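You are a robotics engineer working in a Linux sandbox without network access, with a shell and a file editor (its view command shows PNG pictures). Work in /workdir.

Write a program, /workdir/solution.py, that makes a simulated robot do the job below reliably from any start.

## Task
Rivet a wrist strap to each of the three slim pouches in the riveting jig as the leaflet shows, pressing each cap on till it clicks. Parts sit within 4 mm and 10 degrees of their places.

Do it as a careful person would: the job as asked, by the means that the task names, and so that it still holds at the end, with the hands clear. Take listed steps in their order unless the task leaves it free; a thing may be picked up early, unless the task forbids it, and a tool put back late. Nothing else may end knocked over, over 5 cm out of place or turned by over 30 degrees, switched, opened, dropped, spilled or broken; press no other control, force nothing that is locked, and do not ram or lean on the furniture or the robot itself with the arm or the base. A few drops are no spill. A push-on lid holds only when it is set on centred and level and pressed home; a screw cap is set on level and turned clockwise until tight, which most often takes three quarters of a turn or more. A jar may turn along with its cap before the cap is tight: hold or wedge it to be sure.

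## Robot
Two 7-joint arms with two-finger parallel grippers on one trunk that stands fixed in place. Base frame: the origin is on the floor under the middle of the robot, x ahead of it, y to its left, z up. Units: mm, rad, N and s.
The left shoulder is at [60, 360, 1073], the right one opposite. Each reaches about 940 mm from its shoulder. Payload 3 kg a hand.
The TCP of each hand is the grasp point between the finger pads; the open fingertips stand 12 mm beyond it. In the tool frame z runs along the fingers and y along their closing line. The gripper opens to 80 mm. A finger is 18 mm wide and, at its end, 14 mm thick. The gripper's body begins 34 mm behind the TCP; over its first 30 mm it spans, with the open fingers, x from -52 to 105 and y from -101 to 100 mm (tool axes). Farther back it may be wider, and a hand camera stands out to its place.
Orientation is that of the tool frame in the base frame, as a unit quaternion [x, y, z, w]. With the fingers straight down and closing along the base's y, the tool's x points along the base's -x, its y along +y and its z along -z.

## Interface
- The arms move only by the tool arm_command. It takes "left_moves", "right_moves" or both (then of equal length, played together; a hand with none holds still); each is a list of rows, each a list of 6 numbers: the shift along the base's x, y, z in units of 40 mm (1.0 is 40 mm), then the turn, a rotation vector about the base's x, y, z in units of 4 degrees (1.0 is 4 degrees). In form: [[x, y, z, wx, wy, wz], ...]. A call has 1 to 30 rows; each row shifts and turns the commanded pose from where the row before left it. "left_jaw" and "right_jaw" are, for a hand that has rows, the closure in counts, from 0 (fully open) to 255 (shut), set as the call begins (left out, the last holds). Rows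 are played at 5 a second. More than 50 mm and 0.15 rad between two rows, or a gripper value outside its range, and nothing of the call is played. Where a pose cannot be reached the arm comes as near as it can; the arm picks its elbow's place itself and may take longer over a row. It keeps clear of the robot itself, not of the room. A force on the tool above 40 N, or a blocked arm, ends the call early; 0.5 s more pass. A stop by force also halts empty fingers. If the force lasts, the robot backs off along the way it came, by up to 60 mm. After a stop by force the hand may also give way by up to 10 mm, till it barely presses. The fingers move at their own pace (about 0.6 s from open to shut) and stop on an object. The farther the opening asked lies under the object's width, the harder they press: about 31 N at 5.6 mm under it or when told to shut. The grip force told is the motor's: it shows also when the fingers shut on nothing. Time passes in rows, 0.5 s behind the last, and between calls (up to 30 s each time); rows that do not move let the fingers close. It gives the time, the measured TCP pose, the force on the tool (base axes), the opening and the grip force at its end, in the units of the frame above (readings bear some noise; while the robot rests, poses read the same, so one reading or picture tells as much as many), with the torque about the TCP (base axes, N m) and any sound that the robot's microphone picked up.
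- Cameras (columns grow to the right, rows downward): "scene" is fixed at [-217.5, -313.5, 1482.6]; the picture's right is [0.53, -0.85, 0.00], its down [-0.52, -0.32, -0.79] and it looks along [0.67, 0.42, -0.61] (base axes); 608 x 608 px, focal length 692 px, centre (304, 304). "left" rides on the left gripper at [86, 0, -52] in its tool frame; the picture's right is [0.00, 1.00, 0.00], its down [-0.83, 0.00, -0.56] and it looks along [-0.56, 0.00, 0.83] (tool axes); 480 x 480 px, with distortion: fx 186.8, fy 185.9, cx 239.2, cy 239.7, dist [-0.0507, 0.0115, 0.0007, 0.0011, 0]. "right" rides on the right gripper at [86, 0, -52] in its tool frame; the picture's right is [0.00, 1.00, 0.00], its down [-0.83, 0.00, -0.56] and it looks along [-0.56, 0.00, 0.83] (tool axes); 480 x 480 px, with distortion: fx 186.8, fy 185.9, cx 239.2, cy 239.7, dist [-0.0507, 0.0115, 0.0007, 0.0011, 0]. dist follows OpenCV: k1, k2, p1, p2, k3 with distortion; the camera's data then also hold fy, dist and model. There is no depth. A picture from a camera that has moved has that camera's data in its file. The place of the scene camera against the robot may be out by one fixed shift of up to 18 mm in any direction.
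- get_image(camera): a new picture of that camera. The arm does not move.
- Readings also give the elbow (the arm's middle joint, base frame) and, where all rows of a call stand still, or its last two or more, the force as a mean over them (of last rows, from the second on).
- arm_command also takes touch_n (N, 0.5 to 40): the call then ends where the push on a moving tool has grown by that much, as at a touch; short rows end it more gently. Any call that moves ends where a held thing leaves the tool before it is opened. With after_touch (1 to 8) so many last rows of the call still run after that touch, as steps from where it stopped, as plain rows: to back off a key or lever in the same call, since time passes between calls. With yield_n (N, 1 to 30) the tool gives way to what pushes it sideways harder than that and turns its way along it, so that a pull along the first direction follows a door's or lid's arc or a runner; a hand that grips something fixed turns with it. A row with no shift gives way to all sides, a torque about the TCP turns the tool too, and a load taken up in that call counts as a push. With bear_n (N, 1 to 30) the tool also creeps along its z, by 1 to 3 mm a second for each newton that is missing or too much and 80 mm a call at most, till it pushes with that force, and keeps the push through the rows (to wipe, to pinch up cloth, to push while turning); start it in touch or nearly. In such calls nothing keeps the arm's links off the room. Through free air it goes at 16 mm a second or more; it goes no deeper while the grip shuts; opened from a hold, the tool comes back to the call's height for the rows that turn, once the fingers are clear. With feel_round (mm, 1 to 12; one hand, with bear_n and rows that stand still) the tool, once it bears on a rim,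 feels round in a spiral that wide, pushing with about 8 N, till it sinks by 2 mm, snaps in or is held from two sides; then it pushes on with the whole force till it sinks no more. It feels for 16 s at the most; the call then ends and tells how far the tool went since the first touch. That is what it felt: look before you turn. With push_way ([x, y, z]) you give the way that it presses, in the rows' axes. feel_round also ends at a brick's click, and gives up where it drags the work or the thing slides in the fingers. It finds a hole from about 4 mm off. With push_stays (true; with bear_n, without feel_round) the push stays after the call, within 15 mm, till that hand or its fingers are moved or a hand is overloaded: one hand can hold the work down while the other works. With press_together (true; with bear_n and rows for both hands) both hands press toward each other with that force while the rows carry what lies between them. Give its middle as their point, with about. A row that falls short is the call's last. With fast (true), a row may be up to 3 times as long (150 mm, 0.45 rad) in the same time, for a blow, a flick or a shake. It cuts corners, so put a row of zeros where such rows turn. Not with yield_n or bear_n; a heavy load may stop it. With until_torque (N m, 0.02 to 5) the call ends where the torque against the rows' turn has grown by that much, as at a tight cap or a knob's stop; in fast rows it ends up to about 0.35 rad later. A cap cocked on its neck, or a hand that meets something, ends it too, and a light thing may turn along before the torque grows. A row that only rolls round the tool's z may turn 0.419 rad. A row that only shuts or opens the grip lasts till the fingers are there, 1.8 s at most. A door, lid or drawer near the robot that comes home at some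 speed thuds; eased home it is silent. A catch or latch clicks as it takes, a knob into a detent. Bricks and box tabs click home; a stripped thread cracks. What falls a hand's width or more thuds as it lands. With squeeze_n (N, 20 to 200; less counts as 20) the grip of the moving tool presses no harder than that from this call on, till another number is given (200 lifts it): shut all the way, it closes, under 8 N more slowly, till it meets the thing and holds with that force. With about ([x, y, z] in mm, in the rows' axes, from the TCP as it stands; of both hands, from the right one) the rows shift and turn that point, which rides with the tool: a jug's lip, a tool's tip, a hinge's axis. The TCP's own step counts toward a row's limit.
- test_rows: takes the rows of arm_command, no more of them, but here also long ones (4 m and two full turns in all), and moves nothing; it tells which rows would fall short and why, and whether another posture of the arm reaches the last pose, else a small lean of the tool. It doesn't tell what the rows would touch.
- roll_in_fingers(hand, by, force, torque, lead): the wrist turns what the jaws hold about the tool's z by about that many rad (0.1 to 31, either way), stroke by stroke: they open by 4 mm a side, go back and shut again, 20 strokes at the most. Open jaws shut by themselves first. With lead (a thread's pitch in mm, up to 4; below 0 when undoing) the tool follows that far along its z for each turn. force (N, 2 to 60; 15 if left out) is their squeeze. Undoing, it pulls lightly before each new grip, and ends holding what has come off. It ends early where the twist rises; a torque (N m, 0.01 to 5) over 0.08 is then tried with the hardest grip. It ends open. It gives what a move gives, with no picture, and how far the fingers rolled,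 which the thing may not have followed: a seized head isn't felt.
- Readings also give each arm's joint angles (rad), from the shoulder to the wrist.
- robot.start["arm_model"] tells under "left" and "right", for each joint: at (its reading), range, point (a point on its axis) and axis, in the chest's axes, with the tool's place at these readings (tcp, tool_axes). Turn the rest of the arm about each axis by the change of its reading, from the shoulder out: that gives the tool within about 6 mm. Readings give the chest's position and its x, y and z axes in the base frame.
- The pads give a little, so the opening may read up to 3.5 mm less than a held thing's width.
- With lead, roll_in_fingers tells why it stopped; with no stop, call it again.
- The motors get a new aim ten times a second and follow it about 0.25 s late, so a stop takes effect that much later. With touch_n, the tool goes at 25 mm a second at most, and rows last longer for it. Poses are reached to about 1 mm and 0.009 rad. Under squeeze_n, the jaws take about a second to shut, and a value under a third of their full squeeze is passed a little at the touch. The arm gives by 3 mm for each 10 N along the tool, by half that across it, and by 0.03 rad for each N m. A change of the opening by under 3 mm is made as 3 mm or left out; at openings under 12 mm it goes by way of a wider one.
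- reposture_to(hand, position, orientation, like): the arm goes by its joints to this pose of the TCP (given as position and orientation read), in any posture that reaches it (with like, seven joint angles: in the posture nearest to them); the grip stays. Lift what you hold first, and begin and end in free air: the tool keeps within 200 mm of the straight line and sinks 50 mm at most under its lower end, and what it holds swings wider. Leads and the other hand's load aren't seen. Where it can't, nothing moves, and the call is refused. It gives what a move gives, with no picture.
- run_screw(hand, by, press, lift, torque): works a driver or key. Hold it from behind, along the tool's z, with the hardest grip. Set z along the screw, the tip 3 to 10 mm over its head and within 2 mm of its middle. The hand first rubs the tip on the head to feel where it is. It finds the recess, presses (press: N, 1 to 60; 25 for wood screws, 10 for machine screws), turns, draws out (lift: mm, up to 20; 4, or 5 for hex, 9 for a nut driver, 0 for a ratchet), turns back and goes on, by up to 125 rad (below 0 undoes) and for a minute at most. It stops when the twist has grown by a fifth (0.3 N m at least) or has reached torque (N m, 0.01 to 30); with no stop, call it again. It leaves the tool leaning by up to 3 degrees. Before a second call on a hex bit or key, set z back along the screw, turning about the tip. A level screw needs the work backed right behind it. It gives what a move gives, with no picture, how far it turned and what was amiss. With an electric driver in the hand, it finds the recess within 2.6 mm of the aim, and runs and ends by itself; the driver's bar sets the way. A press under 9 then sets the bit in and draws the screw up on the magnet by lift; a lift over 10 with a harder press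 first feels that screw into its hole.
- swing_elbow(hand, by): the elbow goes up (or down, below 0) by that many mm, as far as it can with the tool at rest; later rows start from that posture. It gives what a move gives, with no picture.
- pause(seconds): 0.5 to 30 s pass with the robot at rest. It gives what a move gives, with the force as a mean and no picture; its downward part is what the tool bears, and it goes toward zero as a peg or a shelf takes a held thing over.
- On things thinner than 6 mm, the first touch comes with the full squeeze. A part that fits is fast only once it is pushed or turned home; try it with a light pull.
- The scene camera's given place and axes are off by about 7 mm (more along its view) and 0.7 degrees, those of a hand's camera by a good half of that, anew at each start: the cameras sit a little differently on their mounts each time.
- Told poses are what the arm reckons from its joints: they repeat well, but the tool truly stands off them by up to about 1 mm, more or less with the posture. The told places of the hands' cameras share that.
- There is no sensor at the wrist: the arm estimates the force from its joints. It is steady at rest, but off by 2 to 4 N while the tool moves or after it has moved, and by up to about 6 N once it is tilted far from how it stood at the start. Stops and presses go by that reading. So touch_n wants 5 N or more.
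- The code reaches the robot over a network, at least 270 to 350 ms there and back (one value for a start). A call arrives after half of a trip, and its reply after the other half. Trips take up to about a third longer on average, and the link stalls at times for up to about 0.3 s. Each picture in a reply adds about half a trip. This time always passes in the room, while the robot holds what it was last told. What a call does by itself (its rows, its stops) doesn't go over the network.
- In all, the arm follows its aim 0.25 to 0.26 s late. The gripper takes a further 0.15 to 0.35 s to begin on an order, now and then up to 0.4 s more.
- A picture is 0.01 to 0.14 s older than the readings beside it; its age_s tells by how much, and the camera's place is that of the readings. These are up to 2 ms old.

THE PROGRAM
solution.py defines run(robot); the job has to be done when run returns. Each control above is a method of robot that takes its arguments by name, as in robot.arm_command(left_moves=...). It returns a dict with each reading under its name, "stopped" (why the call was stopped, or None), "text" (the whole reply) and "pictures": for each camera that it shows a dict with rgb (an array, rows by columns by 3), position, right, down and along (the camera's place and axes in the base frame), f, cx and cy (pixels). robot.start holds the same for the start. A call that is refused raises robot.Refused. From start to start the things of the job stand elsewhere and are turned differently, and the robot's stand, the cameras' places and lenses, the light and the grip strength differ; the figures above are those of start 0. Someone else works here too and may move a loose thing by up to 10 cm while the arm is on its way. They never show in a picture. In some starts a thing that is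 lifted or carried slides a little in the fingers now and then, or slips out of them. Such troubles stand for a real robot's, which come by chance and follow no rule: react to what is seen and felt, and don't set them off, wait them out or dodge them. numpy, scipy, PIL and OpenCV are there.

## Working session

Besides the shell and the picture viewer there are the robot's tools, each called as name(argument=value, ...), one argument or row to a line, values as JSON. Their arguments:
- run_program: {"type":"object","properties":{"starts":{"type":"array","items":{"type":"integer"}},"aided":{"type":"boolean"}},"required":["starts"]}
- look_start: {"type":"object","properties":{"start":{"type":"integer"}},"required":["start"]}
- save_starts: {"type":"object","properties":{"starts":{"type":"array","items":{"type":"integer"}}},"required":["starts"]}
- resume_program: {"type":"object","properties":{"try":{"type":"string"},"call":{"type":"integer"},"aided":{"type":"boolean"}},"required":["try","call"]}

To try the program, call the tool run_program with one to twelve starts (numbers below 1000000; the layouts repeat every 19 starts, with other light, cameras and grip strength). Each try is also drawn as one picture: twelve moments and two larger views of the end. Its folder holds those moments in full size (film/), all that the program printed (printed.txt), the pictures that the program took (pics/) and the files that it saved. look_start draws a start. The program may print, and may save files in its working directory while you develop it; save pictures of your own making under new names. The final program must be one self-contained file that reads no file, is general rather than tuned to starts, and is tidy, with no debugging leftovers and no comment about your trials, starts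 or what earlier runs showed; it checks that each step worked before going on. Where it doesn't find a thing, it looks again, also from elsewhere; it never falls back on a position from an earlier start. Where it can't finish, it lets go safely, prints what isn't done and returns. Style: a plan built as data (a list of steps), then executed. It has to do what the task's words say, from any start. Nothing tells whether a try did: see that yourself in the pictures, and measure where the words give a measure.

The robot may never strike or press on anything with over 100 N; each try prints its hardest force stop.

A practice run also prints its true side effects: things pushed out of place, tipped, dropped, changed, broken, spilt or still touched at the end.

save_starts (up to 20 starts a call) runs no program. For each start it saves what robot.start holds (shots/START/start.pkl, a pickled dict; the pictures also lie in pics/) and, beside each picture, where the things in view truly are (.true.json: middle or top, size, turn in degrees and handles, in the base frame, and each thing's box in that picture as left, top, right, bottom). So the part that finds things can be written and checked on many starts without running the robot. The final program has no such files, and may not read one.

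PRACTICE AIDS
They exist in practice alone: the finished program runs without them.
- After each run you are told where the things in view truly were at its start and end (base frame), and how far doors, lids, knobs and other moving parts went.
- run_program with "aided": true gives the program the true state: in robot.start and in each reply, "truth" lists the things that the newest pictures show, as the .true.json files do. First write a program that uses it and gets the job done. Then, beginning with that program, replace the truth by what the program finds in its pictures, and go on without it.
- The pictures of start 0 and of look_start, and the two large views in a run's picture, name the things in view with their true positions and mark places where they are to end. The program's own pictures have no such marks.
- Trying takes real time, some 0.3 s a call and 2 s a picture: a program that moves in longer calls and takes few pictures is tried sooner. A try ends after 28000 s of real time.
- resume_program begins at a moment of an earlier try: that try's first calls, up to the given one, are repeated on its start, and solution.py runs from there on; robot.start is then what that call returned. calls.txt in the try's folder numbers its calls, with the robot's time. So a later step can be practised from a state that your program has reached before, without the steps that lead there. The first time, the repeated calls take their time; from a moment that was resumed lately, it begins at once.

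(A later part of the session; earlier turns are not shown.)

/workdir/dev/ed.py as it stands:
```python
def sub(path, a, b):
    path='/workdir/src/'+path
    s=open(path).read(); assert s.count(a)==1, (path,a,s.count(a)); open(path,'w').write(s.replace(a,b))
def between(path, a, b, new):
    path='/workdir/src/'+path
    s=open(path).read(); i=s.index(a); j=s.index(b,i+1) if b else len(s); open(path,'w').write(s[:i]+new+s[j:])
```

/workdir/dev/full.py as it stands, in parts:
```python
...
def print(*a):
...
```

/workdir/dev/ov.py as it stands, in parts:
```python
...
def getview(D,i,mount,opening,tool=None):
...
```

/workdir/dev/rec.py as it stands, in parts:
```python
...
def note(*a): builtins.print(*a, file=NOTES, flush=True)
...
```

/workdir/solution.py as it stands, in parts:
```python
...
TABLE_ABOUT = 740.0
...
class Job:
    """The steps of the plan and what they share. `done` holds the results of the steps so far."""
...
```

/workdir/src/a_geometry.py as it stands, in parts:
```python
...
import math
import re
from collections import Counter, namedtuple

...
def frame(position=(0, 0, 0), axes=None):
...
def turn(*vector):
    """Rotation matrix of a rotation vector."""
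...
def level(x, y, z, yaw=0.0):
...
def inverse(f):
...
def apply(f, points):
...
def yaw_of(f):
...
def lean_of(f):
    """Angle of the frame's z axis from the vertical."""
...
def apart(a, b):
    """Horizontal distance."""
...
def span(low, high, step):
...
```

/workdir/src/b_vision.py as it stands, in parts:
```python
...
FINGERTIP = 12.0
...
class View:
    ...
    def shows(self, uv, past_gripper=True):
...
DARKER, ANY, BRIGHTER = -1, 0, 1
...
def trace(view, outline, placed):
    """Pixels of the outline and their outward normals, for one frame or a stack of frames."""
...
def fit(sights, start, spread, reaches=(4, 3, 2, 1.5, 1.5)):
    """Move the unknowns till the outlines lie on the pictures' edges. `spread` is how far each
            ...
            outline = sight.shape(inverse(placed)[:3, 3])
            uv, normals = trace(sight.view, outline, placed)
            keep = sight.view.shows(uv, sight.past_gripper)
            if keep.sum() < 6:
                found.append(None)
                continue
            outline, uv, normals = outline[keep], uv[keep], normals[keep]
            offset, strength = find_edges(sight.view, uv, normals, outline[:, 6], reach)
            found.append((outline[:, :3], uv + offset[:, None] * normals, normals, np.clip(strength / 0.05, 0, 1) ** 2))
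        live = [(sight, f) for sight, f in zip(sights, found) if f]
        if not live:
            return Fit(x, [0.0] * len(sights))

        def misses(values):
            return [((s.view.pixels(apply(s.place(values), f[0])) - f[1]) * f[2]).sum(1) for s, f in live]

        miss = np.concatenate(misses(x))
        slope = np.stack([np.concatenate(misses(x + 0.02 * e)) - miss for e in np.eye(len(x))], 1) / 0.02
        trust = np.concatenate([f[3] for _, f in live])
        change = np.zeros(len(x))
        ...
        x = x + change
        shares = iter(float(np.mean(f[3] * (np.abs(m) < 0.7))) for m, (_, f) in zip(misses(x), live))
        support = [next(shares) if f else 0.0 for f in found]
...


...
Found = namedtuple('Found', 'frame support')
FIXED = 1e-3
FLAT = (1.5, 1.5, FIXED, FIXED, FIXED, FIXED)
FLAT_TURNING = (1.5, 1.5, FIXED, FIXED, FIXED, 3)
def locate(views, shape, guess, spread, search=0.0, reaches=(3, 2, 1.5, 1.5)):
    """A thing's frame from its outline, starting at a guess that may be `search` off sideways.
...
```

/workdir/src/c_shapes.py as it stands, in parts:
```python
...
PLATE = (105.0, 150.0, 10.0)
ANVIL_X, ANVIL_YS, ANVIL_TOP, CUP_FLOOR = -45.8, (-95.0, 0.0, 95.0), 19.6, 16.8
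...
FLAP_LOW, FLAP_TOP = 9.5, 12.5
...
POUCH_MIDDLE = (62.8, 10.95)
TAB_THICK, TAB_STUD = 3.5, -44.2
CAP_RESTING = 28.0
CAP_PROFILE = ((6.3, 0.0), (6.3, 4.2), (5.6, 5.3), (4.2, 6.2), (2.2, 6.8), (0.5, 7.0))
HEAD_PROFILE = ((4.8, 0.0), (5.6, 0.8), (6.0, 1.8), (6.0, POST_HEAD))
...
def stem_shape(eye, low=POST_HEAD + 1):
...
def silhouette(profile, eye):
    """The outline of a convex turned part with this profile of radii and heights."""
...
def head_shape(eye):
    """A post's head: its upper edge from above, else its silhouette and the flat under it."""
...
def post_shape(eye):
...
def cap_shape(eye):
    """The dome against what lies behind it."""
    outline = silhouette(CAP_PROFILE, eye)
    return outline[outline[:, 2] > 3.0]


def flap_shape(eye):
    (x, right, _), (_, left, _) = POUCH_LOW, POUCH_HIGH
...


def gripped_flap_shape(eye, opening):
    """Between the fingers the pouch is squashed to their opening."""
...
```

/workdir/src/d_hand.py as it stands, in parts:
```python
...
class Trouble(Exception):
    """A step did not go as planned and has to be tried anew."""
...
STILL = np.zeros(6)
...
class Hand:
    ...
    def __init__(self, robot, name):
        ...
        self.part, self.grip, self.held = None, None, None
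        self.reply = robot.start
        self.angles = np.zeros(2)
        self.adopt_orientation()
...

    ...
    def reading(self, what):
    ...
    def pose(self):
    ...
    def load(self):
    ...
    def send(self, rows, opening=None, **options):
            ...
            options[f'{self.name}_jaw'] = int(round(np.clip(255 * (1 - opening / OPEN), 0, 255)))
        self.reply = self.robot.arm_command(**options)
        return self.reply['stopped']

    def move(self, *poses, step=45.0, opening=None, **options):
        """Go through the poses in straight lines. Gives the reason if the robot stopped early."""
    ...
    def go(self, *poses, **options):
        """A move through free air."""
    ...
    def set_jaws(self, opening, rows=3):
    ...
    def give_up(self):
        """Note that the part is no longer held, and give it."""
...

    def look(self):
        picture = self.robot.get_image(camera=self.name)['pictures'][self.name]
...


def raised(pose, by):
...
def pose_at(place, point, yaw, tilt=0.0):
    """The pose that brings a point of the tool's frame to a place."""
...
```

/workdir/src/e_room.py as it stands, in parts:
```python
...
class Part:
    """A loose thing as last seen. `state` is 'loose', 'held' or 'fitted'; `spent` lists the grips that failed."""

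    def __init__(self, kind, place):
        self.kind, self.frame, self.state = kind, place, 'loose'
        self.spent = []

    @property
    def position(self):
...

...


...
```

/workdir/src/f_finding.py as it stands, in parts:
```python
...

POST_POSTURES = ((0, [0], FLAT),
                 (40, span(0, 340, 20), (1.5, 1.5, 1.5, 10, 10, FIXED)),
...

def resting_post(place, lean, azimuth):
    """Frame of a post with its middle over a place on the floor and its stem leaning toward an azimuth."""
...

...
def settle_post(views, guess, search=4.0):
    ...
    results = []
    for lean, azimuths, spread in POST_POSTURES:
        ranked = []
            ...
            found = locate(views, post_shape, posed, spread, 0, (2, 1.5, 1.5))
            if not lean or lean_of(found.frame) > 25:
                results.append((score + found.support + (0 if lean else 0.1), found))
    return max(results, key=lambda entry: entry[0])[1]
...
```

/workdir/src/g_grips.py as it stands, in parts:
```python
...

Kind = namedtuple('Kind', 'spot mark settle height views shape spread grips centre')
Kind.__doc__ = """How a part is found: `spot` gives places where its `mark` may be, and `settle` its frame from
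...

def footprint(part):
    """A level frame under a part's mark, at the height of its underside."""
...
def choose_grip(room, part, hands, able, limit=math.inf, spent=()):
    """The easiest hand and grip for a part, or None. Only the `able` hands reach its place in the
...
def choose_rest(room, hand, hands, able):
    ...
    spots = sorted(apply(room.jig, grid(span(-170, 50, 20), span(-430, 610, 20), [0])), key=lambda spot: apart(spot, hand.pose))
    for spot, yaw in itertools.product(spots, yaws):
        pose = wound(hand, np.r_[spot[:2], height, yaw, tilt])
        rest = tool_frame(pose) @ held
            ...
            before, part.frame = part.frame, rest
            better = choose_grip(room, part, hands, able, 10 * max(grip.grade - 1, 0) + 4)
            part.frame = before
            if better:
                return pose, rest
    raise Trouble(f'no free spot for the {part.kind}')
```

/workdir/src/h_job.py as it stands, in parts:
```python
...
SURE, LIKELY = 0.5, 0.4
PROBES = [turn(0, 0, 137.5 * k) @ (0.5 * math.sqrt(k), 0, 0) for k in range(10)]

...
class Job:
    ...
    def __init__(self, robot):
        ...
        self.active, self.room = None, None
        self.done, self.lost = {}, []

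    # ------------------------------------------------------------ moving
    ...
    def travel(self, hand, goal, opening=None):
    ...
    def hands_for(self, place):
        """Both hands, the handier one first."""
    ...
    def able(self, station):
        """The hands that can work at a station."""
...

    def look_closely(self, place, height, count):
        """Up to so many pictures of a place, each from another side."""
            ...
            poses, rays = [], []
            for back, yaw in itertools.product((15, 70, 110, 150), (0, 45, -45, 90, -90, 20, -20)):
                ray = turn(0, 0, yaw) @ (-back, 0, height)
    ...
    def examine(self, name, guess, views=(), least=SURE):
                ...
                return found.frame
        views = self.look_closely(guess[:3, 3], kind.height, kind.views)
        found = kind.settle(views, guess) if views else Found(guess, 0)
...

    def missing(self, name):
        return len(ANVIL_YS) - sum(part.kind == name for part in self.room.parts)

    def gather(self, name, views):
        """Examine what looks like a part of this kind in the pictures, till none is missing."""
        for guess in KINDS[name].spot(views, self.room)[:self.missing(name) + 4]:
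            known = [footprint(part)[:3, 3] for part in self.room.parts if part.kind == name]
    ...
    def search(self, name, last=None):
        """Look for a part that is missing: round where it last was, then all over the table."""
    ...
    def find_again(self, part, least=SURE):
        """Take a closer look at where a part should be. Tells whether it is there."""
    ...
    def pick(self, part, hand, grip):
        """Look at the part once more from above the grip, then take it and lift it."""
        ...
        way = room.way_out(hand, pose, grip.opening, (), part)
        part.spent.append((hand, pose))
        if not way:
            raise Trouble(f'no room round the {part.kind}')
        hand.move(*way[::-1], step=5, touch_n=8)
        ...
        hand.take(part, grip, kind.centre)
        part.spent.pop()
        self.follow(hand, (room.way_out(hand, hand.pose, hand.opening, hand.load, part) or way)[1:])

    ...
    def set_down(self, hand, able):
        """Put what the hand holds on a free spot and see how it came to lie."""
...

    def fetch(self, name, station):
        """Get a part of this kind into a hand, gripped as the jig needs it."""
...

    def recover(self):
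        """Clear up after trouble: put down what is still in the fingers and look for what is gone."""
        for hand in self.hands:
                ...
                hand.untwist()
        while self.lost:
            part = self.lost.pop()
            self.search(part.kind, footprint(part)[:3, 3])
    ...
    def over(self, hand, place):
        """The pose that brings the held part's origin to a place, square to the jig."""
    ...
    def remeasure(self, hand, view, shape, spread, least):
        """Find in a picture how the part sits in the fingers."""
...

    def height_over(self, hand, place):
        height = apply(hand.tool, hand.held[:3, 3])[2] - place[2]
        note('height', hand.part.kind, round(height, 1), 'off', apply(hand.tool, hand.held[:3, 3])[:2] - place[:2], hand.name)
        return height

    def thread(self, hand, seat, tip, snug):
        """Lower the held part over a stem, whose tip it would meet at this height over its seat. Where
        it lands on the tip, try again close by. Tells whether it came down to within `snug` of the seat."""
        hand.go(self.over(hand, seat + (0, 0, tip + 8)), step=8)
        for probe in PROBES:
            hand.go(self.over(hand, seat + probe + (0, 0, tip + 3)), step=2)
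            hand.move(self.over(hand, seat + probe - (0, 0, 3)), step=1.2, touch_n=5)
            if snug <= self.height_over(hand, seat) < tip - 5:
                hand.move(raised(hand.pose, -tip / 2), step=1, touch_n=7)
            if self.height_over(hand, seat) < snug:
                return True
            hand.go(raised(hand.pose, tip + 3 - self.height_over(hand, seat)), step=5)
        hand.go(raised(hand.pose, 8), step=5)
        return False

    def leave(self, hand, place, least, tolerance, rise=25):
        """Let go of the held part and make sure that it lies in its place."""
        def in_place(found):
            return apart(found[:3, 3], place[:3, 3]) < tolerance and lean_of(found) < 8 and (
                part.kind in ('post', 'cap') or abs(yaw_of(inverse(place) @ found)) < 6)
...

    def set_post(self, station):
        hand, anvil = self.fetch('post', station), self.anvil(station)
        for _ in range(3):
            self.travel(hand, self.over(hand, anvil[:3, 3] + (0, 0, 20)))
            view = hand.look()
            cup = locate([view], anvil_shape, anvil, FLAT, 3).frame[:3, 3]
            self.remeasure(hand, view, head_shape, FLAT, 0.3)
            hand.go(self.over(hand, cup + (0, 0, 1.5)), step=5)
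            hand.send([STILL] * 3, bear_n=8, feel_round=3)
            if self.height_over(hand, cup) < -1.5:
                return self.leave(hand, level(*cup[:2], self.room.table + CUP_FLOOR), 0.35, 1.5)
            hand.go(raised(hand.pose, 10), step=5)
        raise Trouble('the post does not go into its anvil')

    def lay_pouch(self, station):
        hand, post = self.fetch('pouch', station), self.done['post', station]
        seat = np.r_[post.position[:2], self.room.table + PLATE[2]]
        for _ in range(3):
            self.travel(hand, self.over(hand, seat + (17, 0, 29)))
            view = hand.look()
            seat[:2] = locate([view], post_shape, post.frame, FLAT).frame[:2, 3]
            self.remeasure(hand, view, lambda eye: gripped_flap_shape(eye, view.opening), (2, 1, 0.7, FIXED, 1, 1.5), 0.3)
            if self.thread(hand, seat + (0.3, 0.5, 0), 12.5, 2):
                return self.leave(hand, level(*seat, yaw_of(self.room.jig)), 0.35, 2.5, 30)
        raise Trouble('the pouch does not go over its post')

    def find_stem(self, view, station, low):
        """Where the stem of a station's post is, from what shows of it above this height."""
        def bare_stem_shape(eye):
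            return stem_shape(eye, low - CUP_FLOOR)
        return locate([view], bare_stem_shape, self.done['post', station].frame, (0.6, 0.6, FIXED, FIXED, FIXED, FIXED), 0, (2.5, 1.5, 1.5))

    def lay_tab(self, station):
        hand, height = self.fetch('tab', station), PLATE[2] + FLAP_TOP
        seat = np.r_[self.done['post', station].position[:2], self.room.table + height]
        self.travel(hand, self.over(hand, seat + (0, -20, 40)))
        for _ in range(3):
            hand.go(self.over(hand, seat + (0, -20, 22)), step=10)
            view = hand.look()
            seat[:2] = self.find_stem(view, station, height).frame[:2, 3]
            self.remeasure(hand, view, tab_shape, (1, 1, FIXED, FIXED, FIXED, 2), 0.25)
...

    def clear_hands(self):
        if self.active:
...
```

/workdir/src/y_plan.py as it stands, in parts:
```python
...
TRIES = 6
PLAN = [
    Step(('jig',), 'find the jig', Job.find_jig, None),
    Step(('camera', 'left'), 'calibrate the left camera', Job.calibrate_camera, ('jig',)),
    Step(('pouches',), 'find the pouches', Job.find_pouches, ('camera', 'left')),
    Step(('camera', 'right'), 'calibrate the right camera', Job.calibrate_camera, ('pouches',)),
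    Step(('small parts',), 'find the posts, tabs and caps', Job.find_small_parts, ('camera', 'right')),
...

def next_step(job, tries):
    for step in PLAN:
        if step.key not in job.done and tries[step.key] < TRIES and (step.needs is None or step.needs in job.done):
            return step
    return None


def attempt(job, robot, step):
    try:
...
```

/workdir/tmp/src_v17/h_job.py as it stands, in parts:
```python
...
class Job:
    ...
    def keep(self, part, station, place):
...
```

```bash
cd /workdir/dev && cat > t47.py <<'E'
from ov import *
import glob,sys
vis={}; P=[]
def seated(eye):
    o=post_shape(eye); h=head_shape(eye); o[:len(h),6]=BRIGHTER; return o
def headonly(eye):
    h=head_shape(eye); h[:,6]=BRIGHTER; return h
for d in sorted(glob.glob('/workdir/runs/023*'))+sorted(glob.glob('/workdir/runs/022*')):
    D=pickle.load(open(d+'/log.pkl','rb')); F=D['fits']
    for k,f in enumerate(F):
        i,m,o=f['views'][0]
        if len(f['views'])>1: continue
        v=getview(D,i,m,o,f['tools'][0])
        uv,_=trace(v,f['outline'],inverse(v.camera)@f['frame'])
        vis.setdefault(f['shape'],[]).append((v.shows(uv).mean(),f['support']))
        if f['shape']=='post_shape' and k+1<len(F) and F[k+1]['shape']=='<lambda>':
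            posts=[t for t in D['log'][i][2]['truth'] if 'post' in t['name'] and 'size' in t and apart(t['centre'],f['frame'][:3,3])<6]
            if not posts: continue
            r=[]
            for sh in (post_shape,seated,headonly,stem_shape):
                g=locate([v],sh,f['guess'],FLAT); r+=[*(g.frame[:3,3]-posts[0]['centre'])[:2],g.support]
            P.append(r+[*(f['guess'][:3,3]-posts[0]['centre'])[:2],0])
for s,a in vis.items():
    a=np.array(a); print(s,len(a),'visible',np.percentile(a[:,0],[0,2,10,50]),'support',np.percentile(a[:,1],[0,2,10,50]))
P=np.array(P); print(len(P)); print(P.mean(0).reshape(-1,3)); print(P.std(0).reshape(-1,3)); print(np.percentile(P,2,axis=0)[2::3])
E
python t47.py; grep -h "press touch" ../runs/023*/notes.txt | awk '{printf "%.1f ", $3}'; echo; grep -h "^height post" ../runs/023*/notes.txt | awk '{printf "%s ", $3}'
```

```text
pouch_shape 227 visible [0.44 0.49 0.54 1.  ] support [0.35 0.42 0.49 0.61]
flap_shape 130 visible [0.06 0.12 0.19 1.  ] support [0.   0.27 0.39 0.56]
post_shape 183 visible [1. 1. 1. 1.] support [0.2  0.24 0.52 0.78]
anvil_shape 44 visible [1. 1. 1. 1.] support [0.84 0.85 0.85 0.88]
head_shape 44 visible [0.37 0.4  0.44 0.5 ] support [0.53 0.55 0.67 0.87]
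<lambda> 52 visible [1. 1. 1. 1.] support [0.21 0.45 0.75 0.85]
tab_shape 132 visible [0.72 0.74 0.75 1.  ] support [0.27 0.29 0.32 0.61]
bare_stem_shape 96 visible [1. 1. 1. 1.] support [0.44 0.55 0.71 0.88]
cap_shape 144 visible [0.5  0.52 0.52 1.  ] support [0.83 0.89 0.93 1.  ]
52
[[-0.21 -0.26  0.65]
 [-0.31 -0.38  0.68]
 [-0.28 -0.41  0.85]
 [-0.35 -0.15  0.67]
 [-0.13 -0.11  0.  ]]
[[0.4  0.59 0.1 ]
 [0.48 0.53 0.1 ]
 [0.46 0.51 0.13]
 [0.59 0.61 0.12]
 [0.44 0.61 0.  ]]
[0.44 0.47 0.54 0.46 0.  ]
47.3 47.0 47.2 47.1 47.0 46.9 47.8 47.2 47.2 47.7 47.4 47.6 47.6 47.6 47.7 47.3 47.4 47.6 47.3 47.3 47.3 47.5 47.5 47.8 47.0 47.0 47.2 48.1 50.4 50.1 50.0 50.2 50.1 50.2 47.8 47.4 47.8 49.6 
-4.2 -3.2 -3.3 -4.0 -2.6 -2.7 -2.1 -2.5 -2.8 -3.8 -3.5 -2.2 -2.6 -2.1 -3.3 -2.7 -3.2 -3.9 -2.8 -2.7 -4.1 -3.5 -3.5 -2.9 -3.3 -3.1 -3.5 -3.5 -3.8 -3.7 -4.4 -3.1 -3.0 
```

```bash
cd /workdir/dev && cat > ed24.py <<'E'
from ed import *
sub('b_vision.py', """            found.append((outline[:, :3], uv + offset[:, None] * normals, normals, np.clip(strength / 0.05, 0, 1) ** 2))""",
"""            found.append((outline[:, :3], uv + offset[:, None] * normals, normals, np.clip(strength / 0.05, 0, 1) ** 2,
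                          max(keep.sum(), 0.35 * len(keep))))""")
sub('b_vision.py', "float(np.mean(f[3] * (np.abs(m) < 0.7)))", "float(f[3] @ (np.abs(m) < 0.7) / f[4])")
sub('c_shapes.py', "CAP_PROFILE = ((6.3, 0.0), (6.3, 4.2), (5.6, 5.3), (4.2, 6.2), (2.2, 6.8), (0.5, 7.0))",
 "CAP_PROFILE = ((6.4, 0.0), (6.4, 4.8), (5.7, 6.0), (4.2, 6.8), (2.2, 7.2), (0.5, 7.3))")
sub('c_shapes.py', '''def flap_shape(eye):''', '''def gripped_cap_shape(eye):
    """Over the dark tab the whole cap stands out."""
    return np.c_[silhouette(CAP_PROFILE, eye)[:, :6], np.full(len(silhouette(CAP_PROFILE, eye)), BRIGHTER)]


def flap_shape(eye):''')
sub('c_shapes.py', '''    return np.c_[silhouette(CAP_PROFILE, eye)[:, :6], np.full(len(silhouette(CAP_PROFILE, eye)), BRIGHTER)]
''', '''    outline = silhouette(CAP_PROFILE, eye)
    outline[:, 6] = BRIGHTER
    return outline
''')
sub('f_finding.py', """            if not lean or lean_of(found.frame) > 25:
                results.append((score + found.support + (0 if lean else 0.1), found))""",
"""            if not lean or lean_of(found.frame) > 25:
                results.append((score + found.support + (0 if lean else 0.1), Found(found.frame, found.support - doubt)))""")
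sub('f_finding.py', "for lean, azimuths, spread in POST_POSTURES:", "for lean, azimuths, spread, doubt in POST_POSTURES:")
between('f_finding.py', "POST_POSTURES = ", "def resting_post", """# Standing, leaning and lying: the lean, the azimuths to try, the fit's spread, and how much less to trust it.
POST_POSTURES = ((0, [0], FLAT, 0),
                 (40, span(0, 340, 20), (1.5, 1.5, 1.5, 10, 10, FIXED), 0.08),
                 (109, span(0, 345, 15), (0.5, 1.5, 1.5, 10, FIXED, FIXED), 0))


""")
# parts in doubt
sub('e_room.py', '''    """A loose thing as last seen. `state` is 'loose', 'held' or 'fitted'; `spent` lists the grips that failed."""''',
'''    """A loose thing as last seen. `state` is 'loose', 'held' or 'fitted'; `spent` lists the grips that
    failed. A part that cannot be taken is `doubted`: it may be something else."""''')
sub('e_room.py', "        self.spent = []\n", "        self.spent, self.doubted = [], False\n")
sub('h_job.py', "sum(part.kind == name for part in self.room.parts)", "sum(part.kind == name and not part.doubted for part in self.room.parts)")
sub('h_job.py', "[:self.missing(name) + 4]:", "[:self.missing(name) + 6]:")
sub('h_job.py', '''    def missing(self, name):
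        return len(ANVIL_YS) - sum(part.kind == name and not part.doubted for part in self.room.parts)''','''    def missing(self, name):
        return max(0, len(ANVIL_YS) - sum(part.kind == name and not part.doubted for part in self.room.parts))''')
between('h_job.py', "    def fetch(self", "    def recover(self", '''    def choose(self, name, station, doubted):
        """The loose part of a kind that is easiest to get for a station, with its hand and grip; else None."""
        parts = [part for part in self.room.parts if (part.kind, part.state, part.doubted) == (name, 'loose', doubted)]
        parts.sort(key=lambda part: apart(part.position, self.anvil(station)[:3, 3]))
        for limit, part in itertools.product((5, 15, math.inf), parts):
            choice = choose_grip(self.room, part, self.hands_for(part.position), self.able(station), limit, part.spent)
            if choice:
                return (part, *choice)
        for part in parts:
            part.doubted = True
        return None

    def fetch(self, name, station):
        """Get a part of this kind into a hand, gripped as the jig needs it."""
        for _ in range(6):
            self.recover()
            choice = self.choose(name, station, False)
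            if not choice:
                self.search(name)
                choice = self.choose(name, station, False) or self.choose(name, station, True)
            if not choice:
                raise Trouble(f'no {name} can be got at')
            part, hand, grip = choice
            note('grip', name, part.position, hand.name, grip)
            self.pick(part, hand, grip)
            if grip.grade == 0:
                return hand
            self.set_down(hand, self.able(station))
        raise Trouble(f'no good grip on a {name}')

''')
sub('h_job.py', """        part.spent.append((hand, pose))
""", """        part.spent.append((hand, pose))
        part.doubted = len(part.spent) > 1
""")
sub('h_job.py', """        part.spent.pop()
""", """        part.spent, part.doubted = [], False
""")
sub('h_job.py', "(15, 70, 110, 150), (0, 45", "backs, (0, 45")
sub('h_job.py', "def look_closely(self, place, height, count):", "def look_closely(self, place, height, backs, count):")
sub('h_job.py', "kind.height, kind.views)", "kind.height, kind.backs, kind.views)")
between('g_grips.py', "Kind = namedtuple", "def footprint", '''Kind = namedtuple('Kind', 'spot mark settle views height backs shape spread grips centre')
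Kind.__doc__ = """How a part is found: `spot` gives places where its `mark` may be, and `settle` its frame from so
many `views`, taken from this `height` and these distances. How it is measured from nearby: its `shape` and
the `spread` of the fit. How it is taken: its `grips`, which bring its `centre` midway between the fingers."""
NEAR_FIRST, FAR_FIRST = (15, 70, 110, 150), (70, 100, 45, 150, 15)
KINDS = {
    'post': Kind(spot_steel, (0, 0, 4), settle_post, 3, 105, NEAR_FIRST, post_shape, FLAT, post_grips, (0, 0, 8)),
    'pouch': Kind(spot_pouches, (*POUCH_MIDDLE, 0), settle_pouch, 1, 150, FAR_FIRST, pouch_shape, FLAT_TURNING, pouch_grips, (*POUCH_MIDDLE, 0)),
    'tab': Kind(spot_steel, (TAB_STUD, 0, 0), settle_tab, 2, 120, NEAR_FIRST, tab_shape, FLAT_TURNING, tab_grips, (0, 0, 0)),
    'cap': Kind(spot_steel, (0, 0, 0), settle_cap, 2, 105, NEAR_FIRST, cap_shape, FLAT, cap_grips, (0, 0, 0)),
}


''')
# snaps
sub('d_hand.py', """        self.reply = self.robot.arm_command(**options)
""", """        self.reply = self.robot.arm_command(**options)
        self.clicks += 'snap' in str(self.reply.get('heard'))
""")
sub('d_hand.py', "        self.reply = robot.start\n", "        self.reply, self.clicks = robot.start, 0\n")
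between('h_job.py', "    def height_over(self", "    def leave(self", '''    def height_over(self, hand, place):
        """How far the held part, where the fingers have it, is above this height."""
        height = hand.pose[2] - inverse(hand.held)[2, 3] - place[2]
        note('height', hand.part.kind, round(height, 1), 'off', apply(hand.tool, hand.held[:3, 3])[:2] - place[:2], hand.name)
        return height

    def thread(self, hand, seat, edge, snug, probes):
        """Lower the held part to its seat; if it is off centre, it lands on an `edge` that much higher,
        and is tried again close by. Tells whether it came down to within `snug` of the seat."""
        hand.go(self.over(hand, seat + (0, 0, edge + 8)), step=8)
        for probe in probes:
            hand.go(self.over(hand, seat + probe + (0, 0, edge + 3)), step=2)
            hand.move(self.over(hand, seat + probe - (0, 0, 3)), step=1.2, touch_n=5)
            height = self.height_over(hand, seat)
            if snug <= height < edge - 5:
                hand.move(raised(hand.pose, -edge / 2), step=1, touch_n=7)
                height = self.height_over(hand, seat)
            if height < snug:
                return True
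            hand.go(raised(hand.pose, edge + 3 - height), step=5)
        hand.go(raised(hand.pose, 8), step=5)
        return False

''')
sub('h_job.py', "PROBES = [turn(0, 0, 137.5 * k) @ (0.5 * math.sqrt(k), 0, 0) for k in range(10)]",
 "PROBES = np.array([turn(0, 0, 137.5 * k) @ (0.5 * math.sqrt(k), 0, 0) for k in range(10)])\nGLINT_SHIFT = np.array([0.4, 0.2])")
between('h_job.py', "    def set_post(self", "    def clear_hands", '''    def set_post(self, station):
        hand, anvil = self.fetch('post', station), self.anvil(station)
        seat = np.r_[anvil[:2, 3], self.room.table + CUP_FLOOR]
        for _ in range(3):
            self.travel(hand, self.over(hand, anvil[:3, 3] + (0, 0, 20)))
            view = hand.look()
            seat[:2] = locate([view], anvil_shape, anvil, FLAT, 3).frame[:2, 3]
            self.remeasure(hand, view, head_shape, FLAT, 0.3)
            if self.thread(hand, seat, ANVIL_TOP - CUP_FLOOR, 1.0, 2 * PROBES[:7]):
                return self.leave(hand, level(*seat), 0.35, 1.5)
        raise Trouble('the post does not go into its anvil')

    def lay_pouch(self, station):
        hand, post = self.fetch('pouch', station), self.done['post', station]
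        seat = np.r_[post.position[:2], self.room.table + PLATE[2]]
        self.travel(hand, self.over(hand, seat + (17, 0, 29)))
        view = hand.look()
        found = locate([view], post_shape, post.frame, FLAT)
        if found.support < 0.35 or apart(found.frame[:3, 3], seat) > 2.5:
            self.undo('post', station)
            raise Trouble('the post no longer stands in its anvil')
        seat[:2] = found.frame[:2, 3] + GLINT_SHIFT
        self.remeasure(hand, view, lambda eye: gripped_flap_shape(eye, view.opening), (2, 1, 0.7, FIXED, 1, 1.5), 0.55)
        if not self.thread(hand, seat, 12.5, 3.0, PROBES):
            raise Trouble('the pouch does not go over its post')
        return self.leave(hand, level(*seat, yaw_of(self.room.jig)), 0.35, 2.5, 30)

    def find_stem(self, view, station, low):
        """Where the stem of a station's post is, from what shows of it above this height."""
        def bare_stem_shape(eye):
            return stem_shape(eye, low - CUP_FLOOR)
        found = locate([view], bare_stem_shape, self.done['post', station].frame, (0.6, 0.6, FIXED, FIXED, FIXED, FIXED), 0, (2.5, 1.5, 1.5))
        return found.frame[:2, 3] + GLINT_SHIFT

    def lay_tab(self, station):
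        hand, height = self.fetch('tab', station), PLATE[2] + FLAP_TOP
        seat = np.r_[self.done['post', station].position[:2], self.room.table + height]
        self.travel(hand, self.over(hand, seat + (0, -20, 40)))
        for _ in range(3):
            hand.go(self.over(hand, seat + (0, -20, 22)), step=10)
            view = hand.look()
            seat[:2] = self.find_stem(view, station, height)
            self.remeasure(hand, view, tab_shape, (1, 1, FIXED, FIXED, FIXED, 2), 0.22)
            if self.thread(hand, seat, 9.5, 2.5, PROBES):
                return self.leave(hand, level(*seat, yaw_of(self.room.jig)), 0.2, 2.5)
        raise Trouble('the tab does not go over its post')

    def set_cap(self, station):
        hand, height = self.fetch('cap', station), PLATE[2] + FLAP_TOP + TAB_THICK
        seat = np.r_[self.done['post', station].position[:2], self.room.table + CAP_RESTING]
        self.clicks_before[station] = self.clicks
        for _ in range(3):
            self.travel(hand, self.over(hand, seat + (4, 0, 18)))
            view, as_taken = hand.look(), hand.held
            seat[:2] = self.find_stem(view, station, height)
            self.remeasure(hand, view, gripped_cap_shape, (1, 1, FIXED, FIXED, FIXED, FIXED), 0.5)
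            if np.abs(hand.held - as_taken).max() < 2:
                hand.held = (hand.held + as_taken) / 2
            if self.thread(hand, seat, 3.8, 1.2, PROBES * (1.2, 0.85, 1)):
                return self.leave(hand, level(*seat), 0.6, 2.0, 16)
        raise Trouble('the cap does not go onto its post')

    def press_cap(self, station):
        cap = self.done['cap', station]
        hand = [hand for hand in self.hands_for(cap.position) if hand in self.able(station)][0]
        top = pose_at(cap.position + (0, 0, CAP_PROFILE[-1][1]), (0, 0, FINGERTIP), yaw_of(self.room.jig))
        self.travel(hand, raised(top, 7), 0)
        hand.set_jaws(0)
        hand.move(raised(top, -4), step=1, touch_n=5)
        note('press touch', hand.pose[2] - self.room.table)
        pushed = 0.0
        while self.clicks == self.clicks_before[station] and pushed < 24 and hand.reading('force')[2] < 32:
            hand.send([(0, 0, -1.5 / 40, 0, 0, 0), STILL])
            pushed += 1.5
        note('pressed', self.clicks - self.clicks_before[station], pushed, hand.reading('force'))
        hand.send([(0, 0, (pushed + 16) / 160, 0, 0, 0)] * 4)
        if self.clicks == self.clicks_before[station]:
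            self.undo('cap', station)
            raise Trouble('the cap did not click')

''')
sub('h_job.py', """        self.done, self.lost = {}, []
""", """        self.done, self.clicks_before = {}, {}
        self.lost, self.unsure = [], []

    @property
    def clicks(self):
        return self.left.clicks + self.right.clicks
""")
sub('h_job.py', """        while self.lost:
""", """        while self.unsure:
            self.find_again(self.unsure.pop())
        while self.lost:
""")
sub('h_job.py', """    def recover(self):
""", """    def undo(self, name, station):
        \"\"\"Note that a part has to be fitted anew.\"\"\"
        part = self.done.pop((name, station))
        part.state = 'loose'
        self.unsure.append(part)

    def recover(self):
""")
between('y_plan.py', "def next_step", "def attempt", '''def next_step(job, tries):
    """The first step that can be done now. One that has failed three times waits for the others."""
    ready = [step for step in PLAN if step.key not in job.done and tries[step.key] < TRIES and step.needs in job.done]
    return min(ready, key=lambda step: tries[step.key] // 3, default=None)


''')
E
python ed24.py; sed -n 1,60p ../src/y_plan.py
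```

```text
# ---------------------------------------------------------------- the plan

Step = namedtuple('Step', 'key title action needs')
Step.__doc__ = """`key` names the step's result and holds the action's arguments; `needs` is the key of an earlier step."""
STATIONS = {2: 'left', 1: 'middle', 0: 'right'}
TRIES = 6

PLAN = [
    Step(('jig',), 'find the jig', Job.find_jig, None),
    Step(('camera', 'left'), 'calibrate the left camera', Job.calibrate_camera, ('jig',)),
    Step(('pouches',), 'find the pouches', Job.find_pouches, ('camera', 'left')),
    Step(('camera', 'right'), 'calibrate the right camera', Job.calibrate_camera, ('pouches',)),
    Step(('small parts',), 'find the posts, tabs and caps', Job.find_small_parts, ('camera', 'right')),
    *[Step(('post', n), f'set a post into the {name} anvil', Job.set_post, ('small parts',)) for n, name in STATIONS.items()],
    *[Step(('pouch', n), f'lay a pouch over the {name} post', Job.lay_pouch, ('post', n)) for n, name in STATIONS.items()],
    *[Step(('tab', n), f'lay a strap tab over the {name} post', Job.lay_tab, ('pouch', n)) for n, name in STATIONS.items()],
    *[step for n, name in STATIONS.items() for step in (
        Step(('cap', n), f'set a cap on the {name} post', Job.set_cap, ('tab', n)),
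        Step(('rivet', n), f'press the {name} cap till it clicks', Job.press_cap, ('cap', n)))],
    Step(('clear',), 'clear the hands', Job.clear_hands, None),
]


def next_step(job, tries):
    """The first step that can be done now. One that has failed three times waits for the others."""
    ready = [step for step in PLAN if step.key not in job.done and tries[step.key] < TRIES and step.needs in job.done]
    return min(ready, key=lambda step: tries[step.key] // 3, default=None)


def attempt(job, robot, step):
    try:
        job.recover()
        job.done[step.key] = step.action(job, *step.key[1:])
    except (Trouble, robot.Refused) as trouble:
        print(f'{step.title}: {trouble}')


def run(robot):
    job, tries = Job(robot), Counter()
    while step := next_step(job, tries):
        tries[step.key] += 1
        attempt(job, robot, step)
    undone = [step.title for step in PLAN if step.key not in job.done]
    print('Not done: ' + '; '.join(undone) if undone else 'All three straps are riveted.')
```

```bash
cd /workdir/dev && cat > ed25.py <<'E'
from ed import *
between('y_plan.py', "def next_step", None, '''def next_step(job, failures):
    """The first step that can be done now. One that has failed three times waits for the others."""
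    ready = [step for step in PLAN if step.key not in job.done and failures[step.key] < TRIES and step.needs in (None, *job.done)]
    return min(ready, key=lambda step: failures[step.key] // 3, default=None)


def attempt(job, robot, step):
    """Do a step; tells whether it worked."""
    job.done.pop(PLAN[-1].key, None)
    try:
        job.recover()
        job.done[step.key] = step.action(job, *step.key[1:])
    except (Trouble, robot.Refused, ValueError, cv2.error) as trouble:
        print(f'{step.title}: {trouble}')
    return step.key in job.done


def run(robot):
    job, failures = Job(robot), Counter()
    while step := next_step(job, failures):
        failures[step.key] += not attempt(job, robot, step)
    for hand in job.hands:
        hand.let_go()
    undone = [step.title for step in PLAN if step.key not in job.done]
    print('Not done: ' + '; '.join(undone) if undone else 'All three straps are riveted.')
''')
sub('d_hand.py', '''    def look(self):''', '''    def let_go(self):
        """As a last resort, lower what is still held till it rests, and leave it there."""
        if self.part:
            self.give_up()
            above = self.pose
            self.move(np.r_[above[:2], TABLE_ABOUT, above[3:]], step=4, touch_n=6)
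            self.set_jaws(self.grip.opening)
            self.move(raised(above, 20), step=8, touch_n=10)

    def look(self):''')
sub('g_grips.py', '''    for spot, yaw in itertools.product(spots, yaws):
''', '''    for choosy, spot, yaw in itertools.product((True, False), spots, yaws):
''')
sub('g_grips.py', '''            better = choose_grip(room, part, hands, able, 10 * max(grip.grade - 1, 0) + 4)
            part.frame = before
            if better:
''', '''            better = choose_grip(room, part, hands, able, 10 * max(grip.grade - 1, 0) + 4)
            part.frame = before
            if better or not choosy:
''')
sub('a_geometry.py', "import re\n", "")
E
python ed25.py; grep -n "re\.\(match\|search\|sub\|find\)" ../src/*.py; cd ..; dev/mk.sh dev/full.py; python -m pyflakes solution.py 2>/dev/null | head
```

```text
1759 solution.py
```

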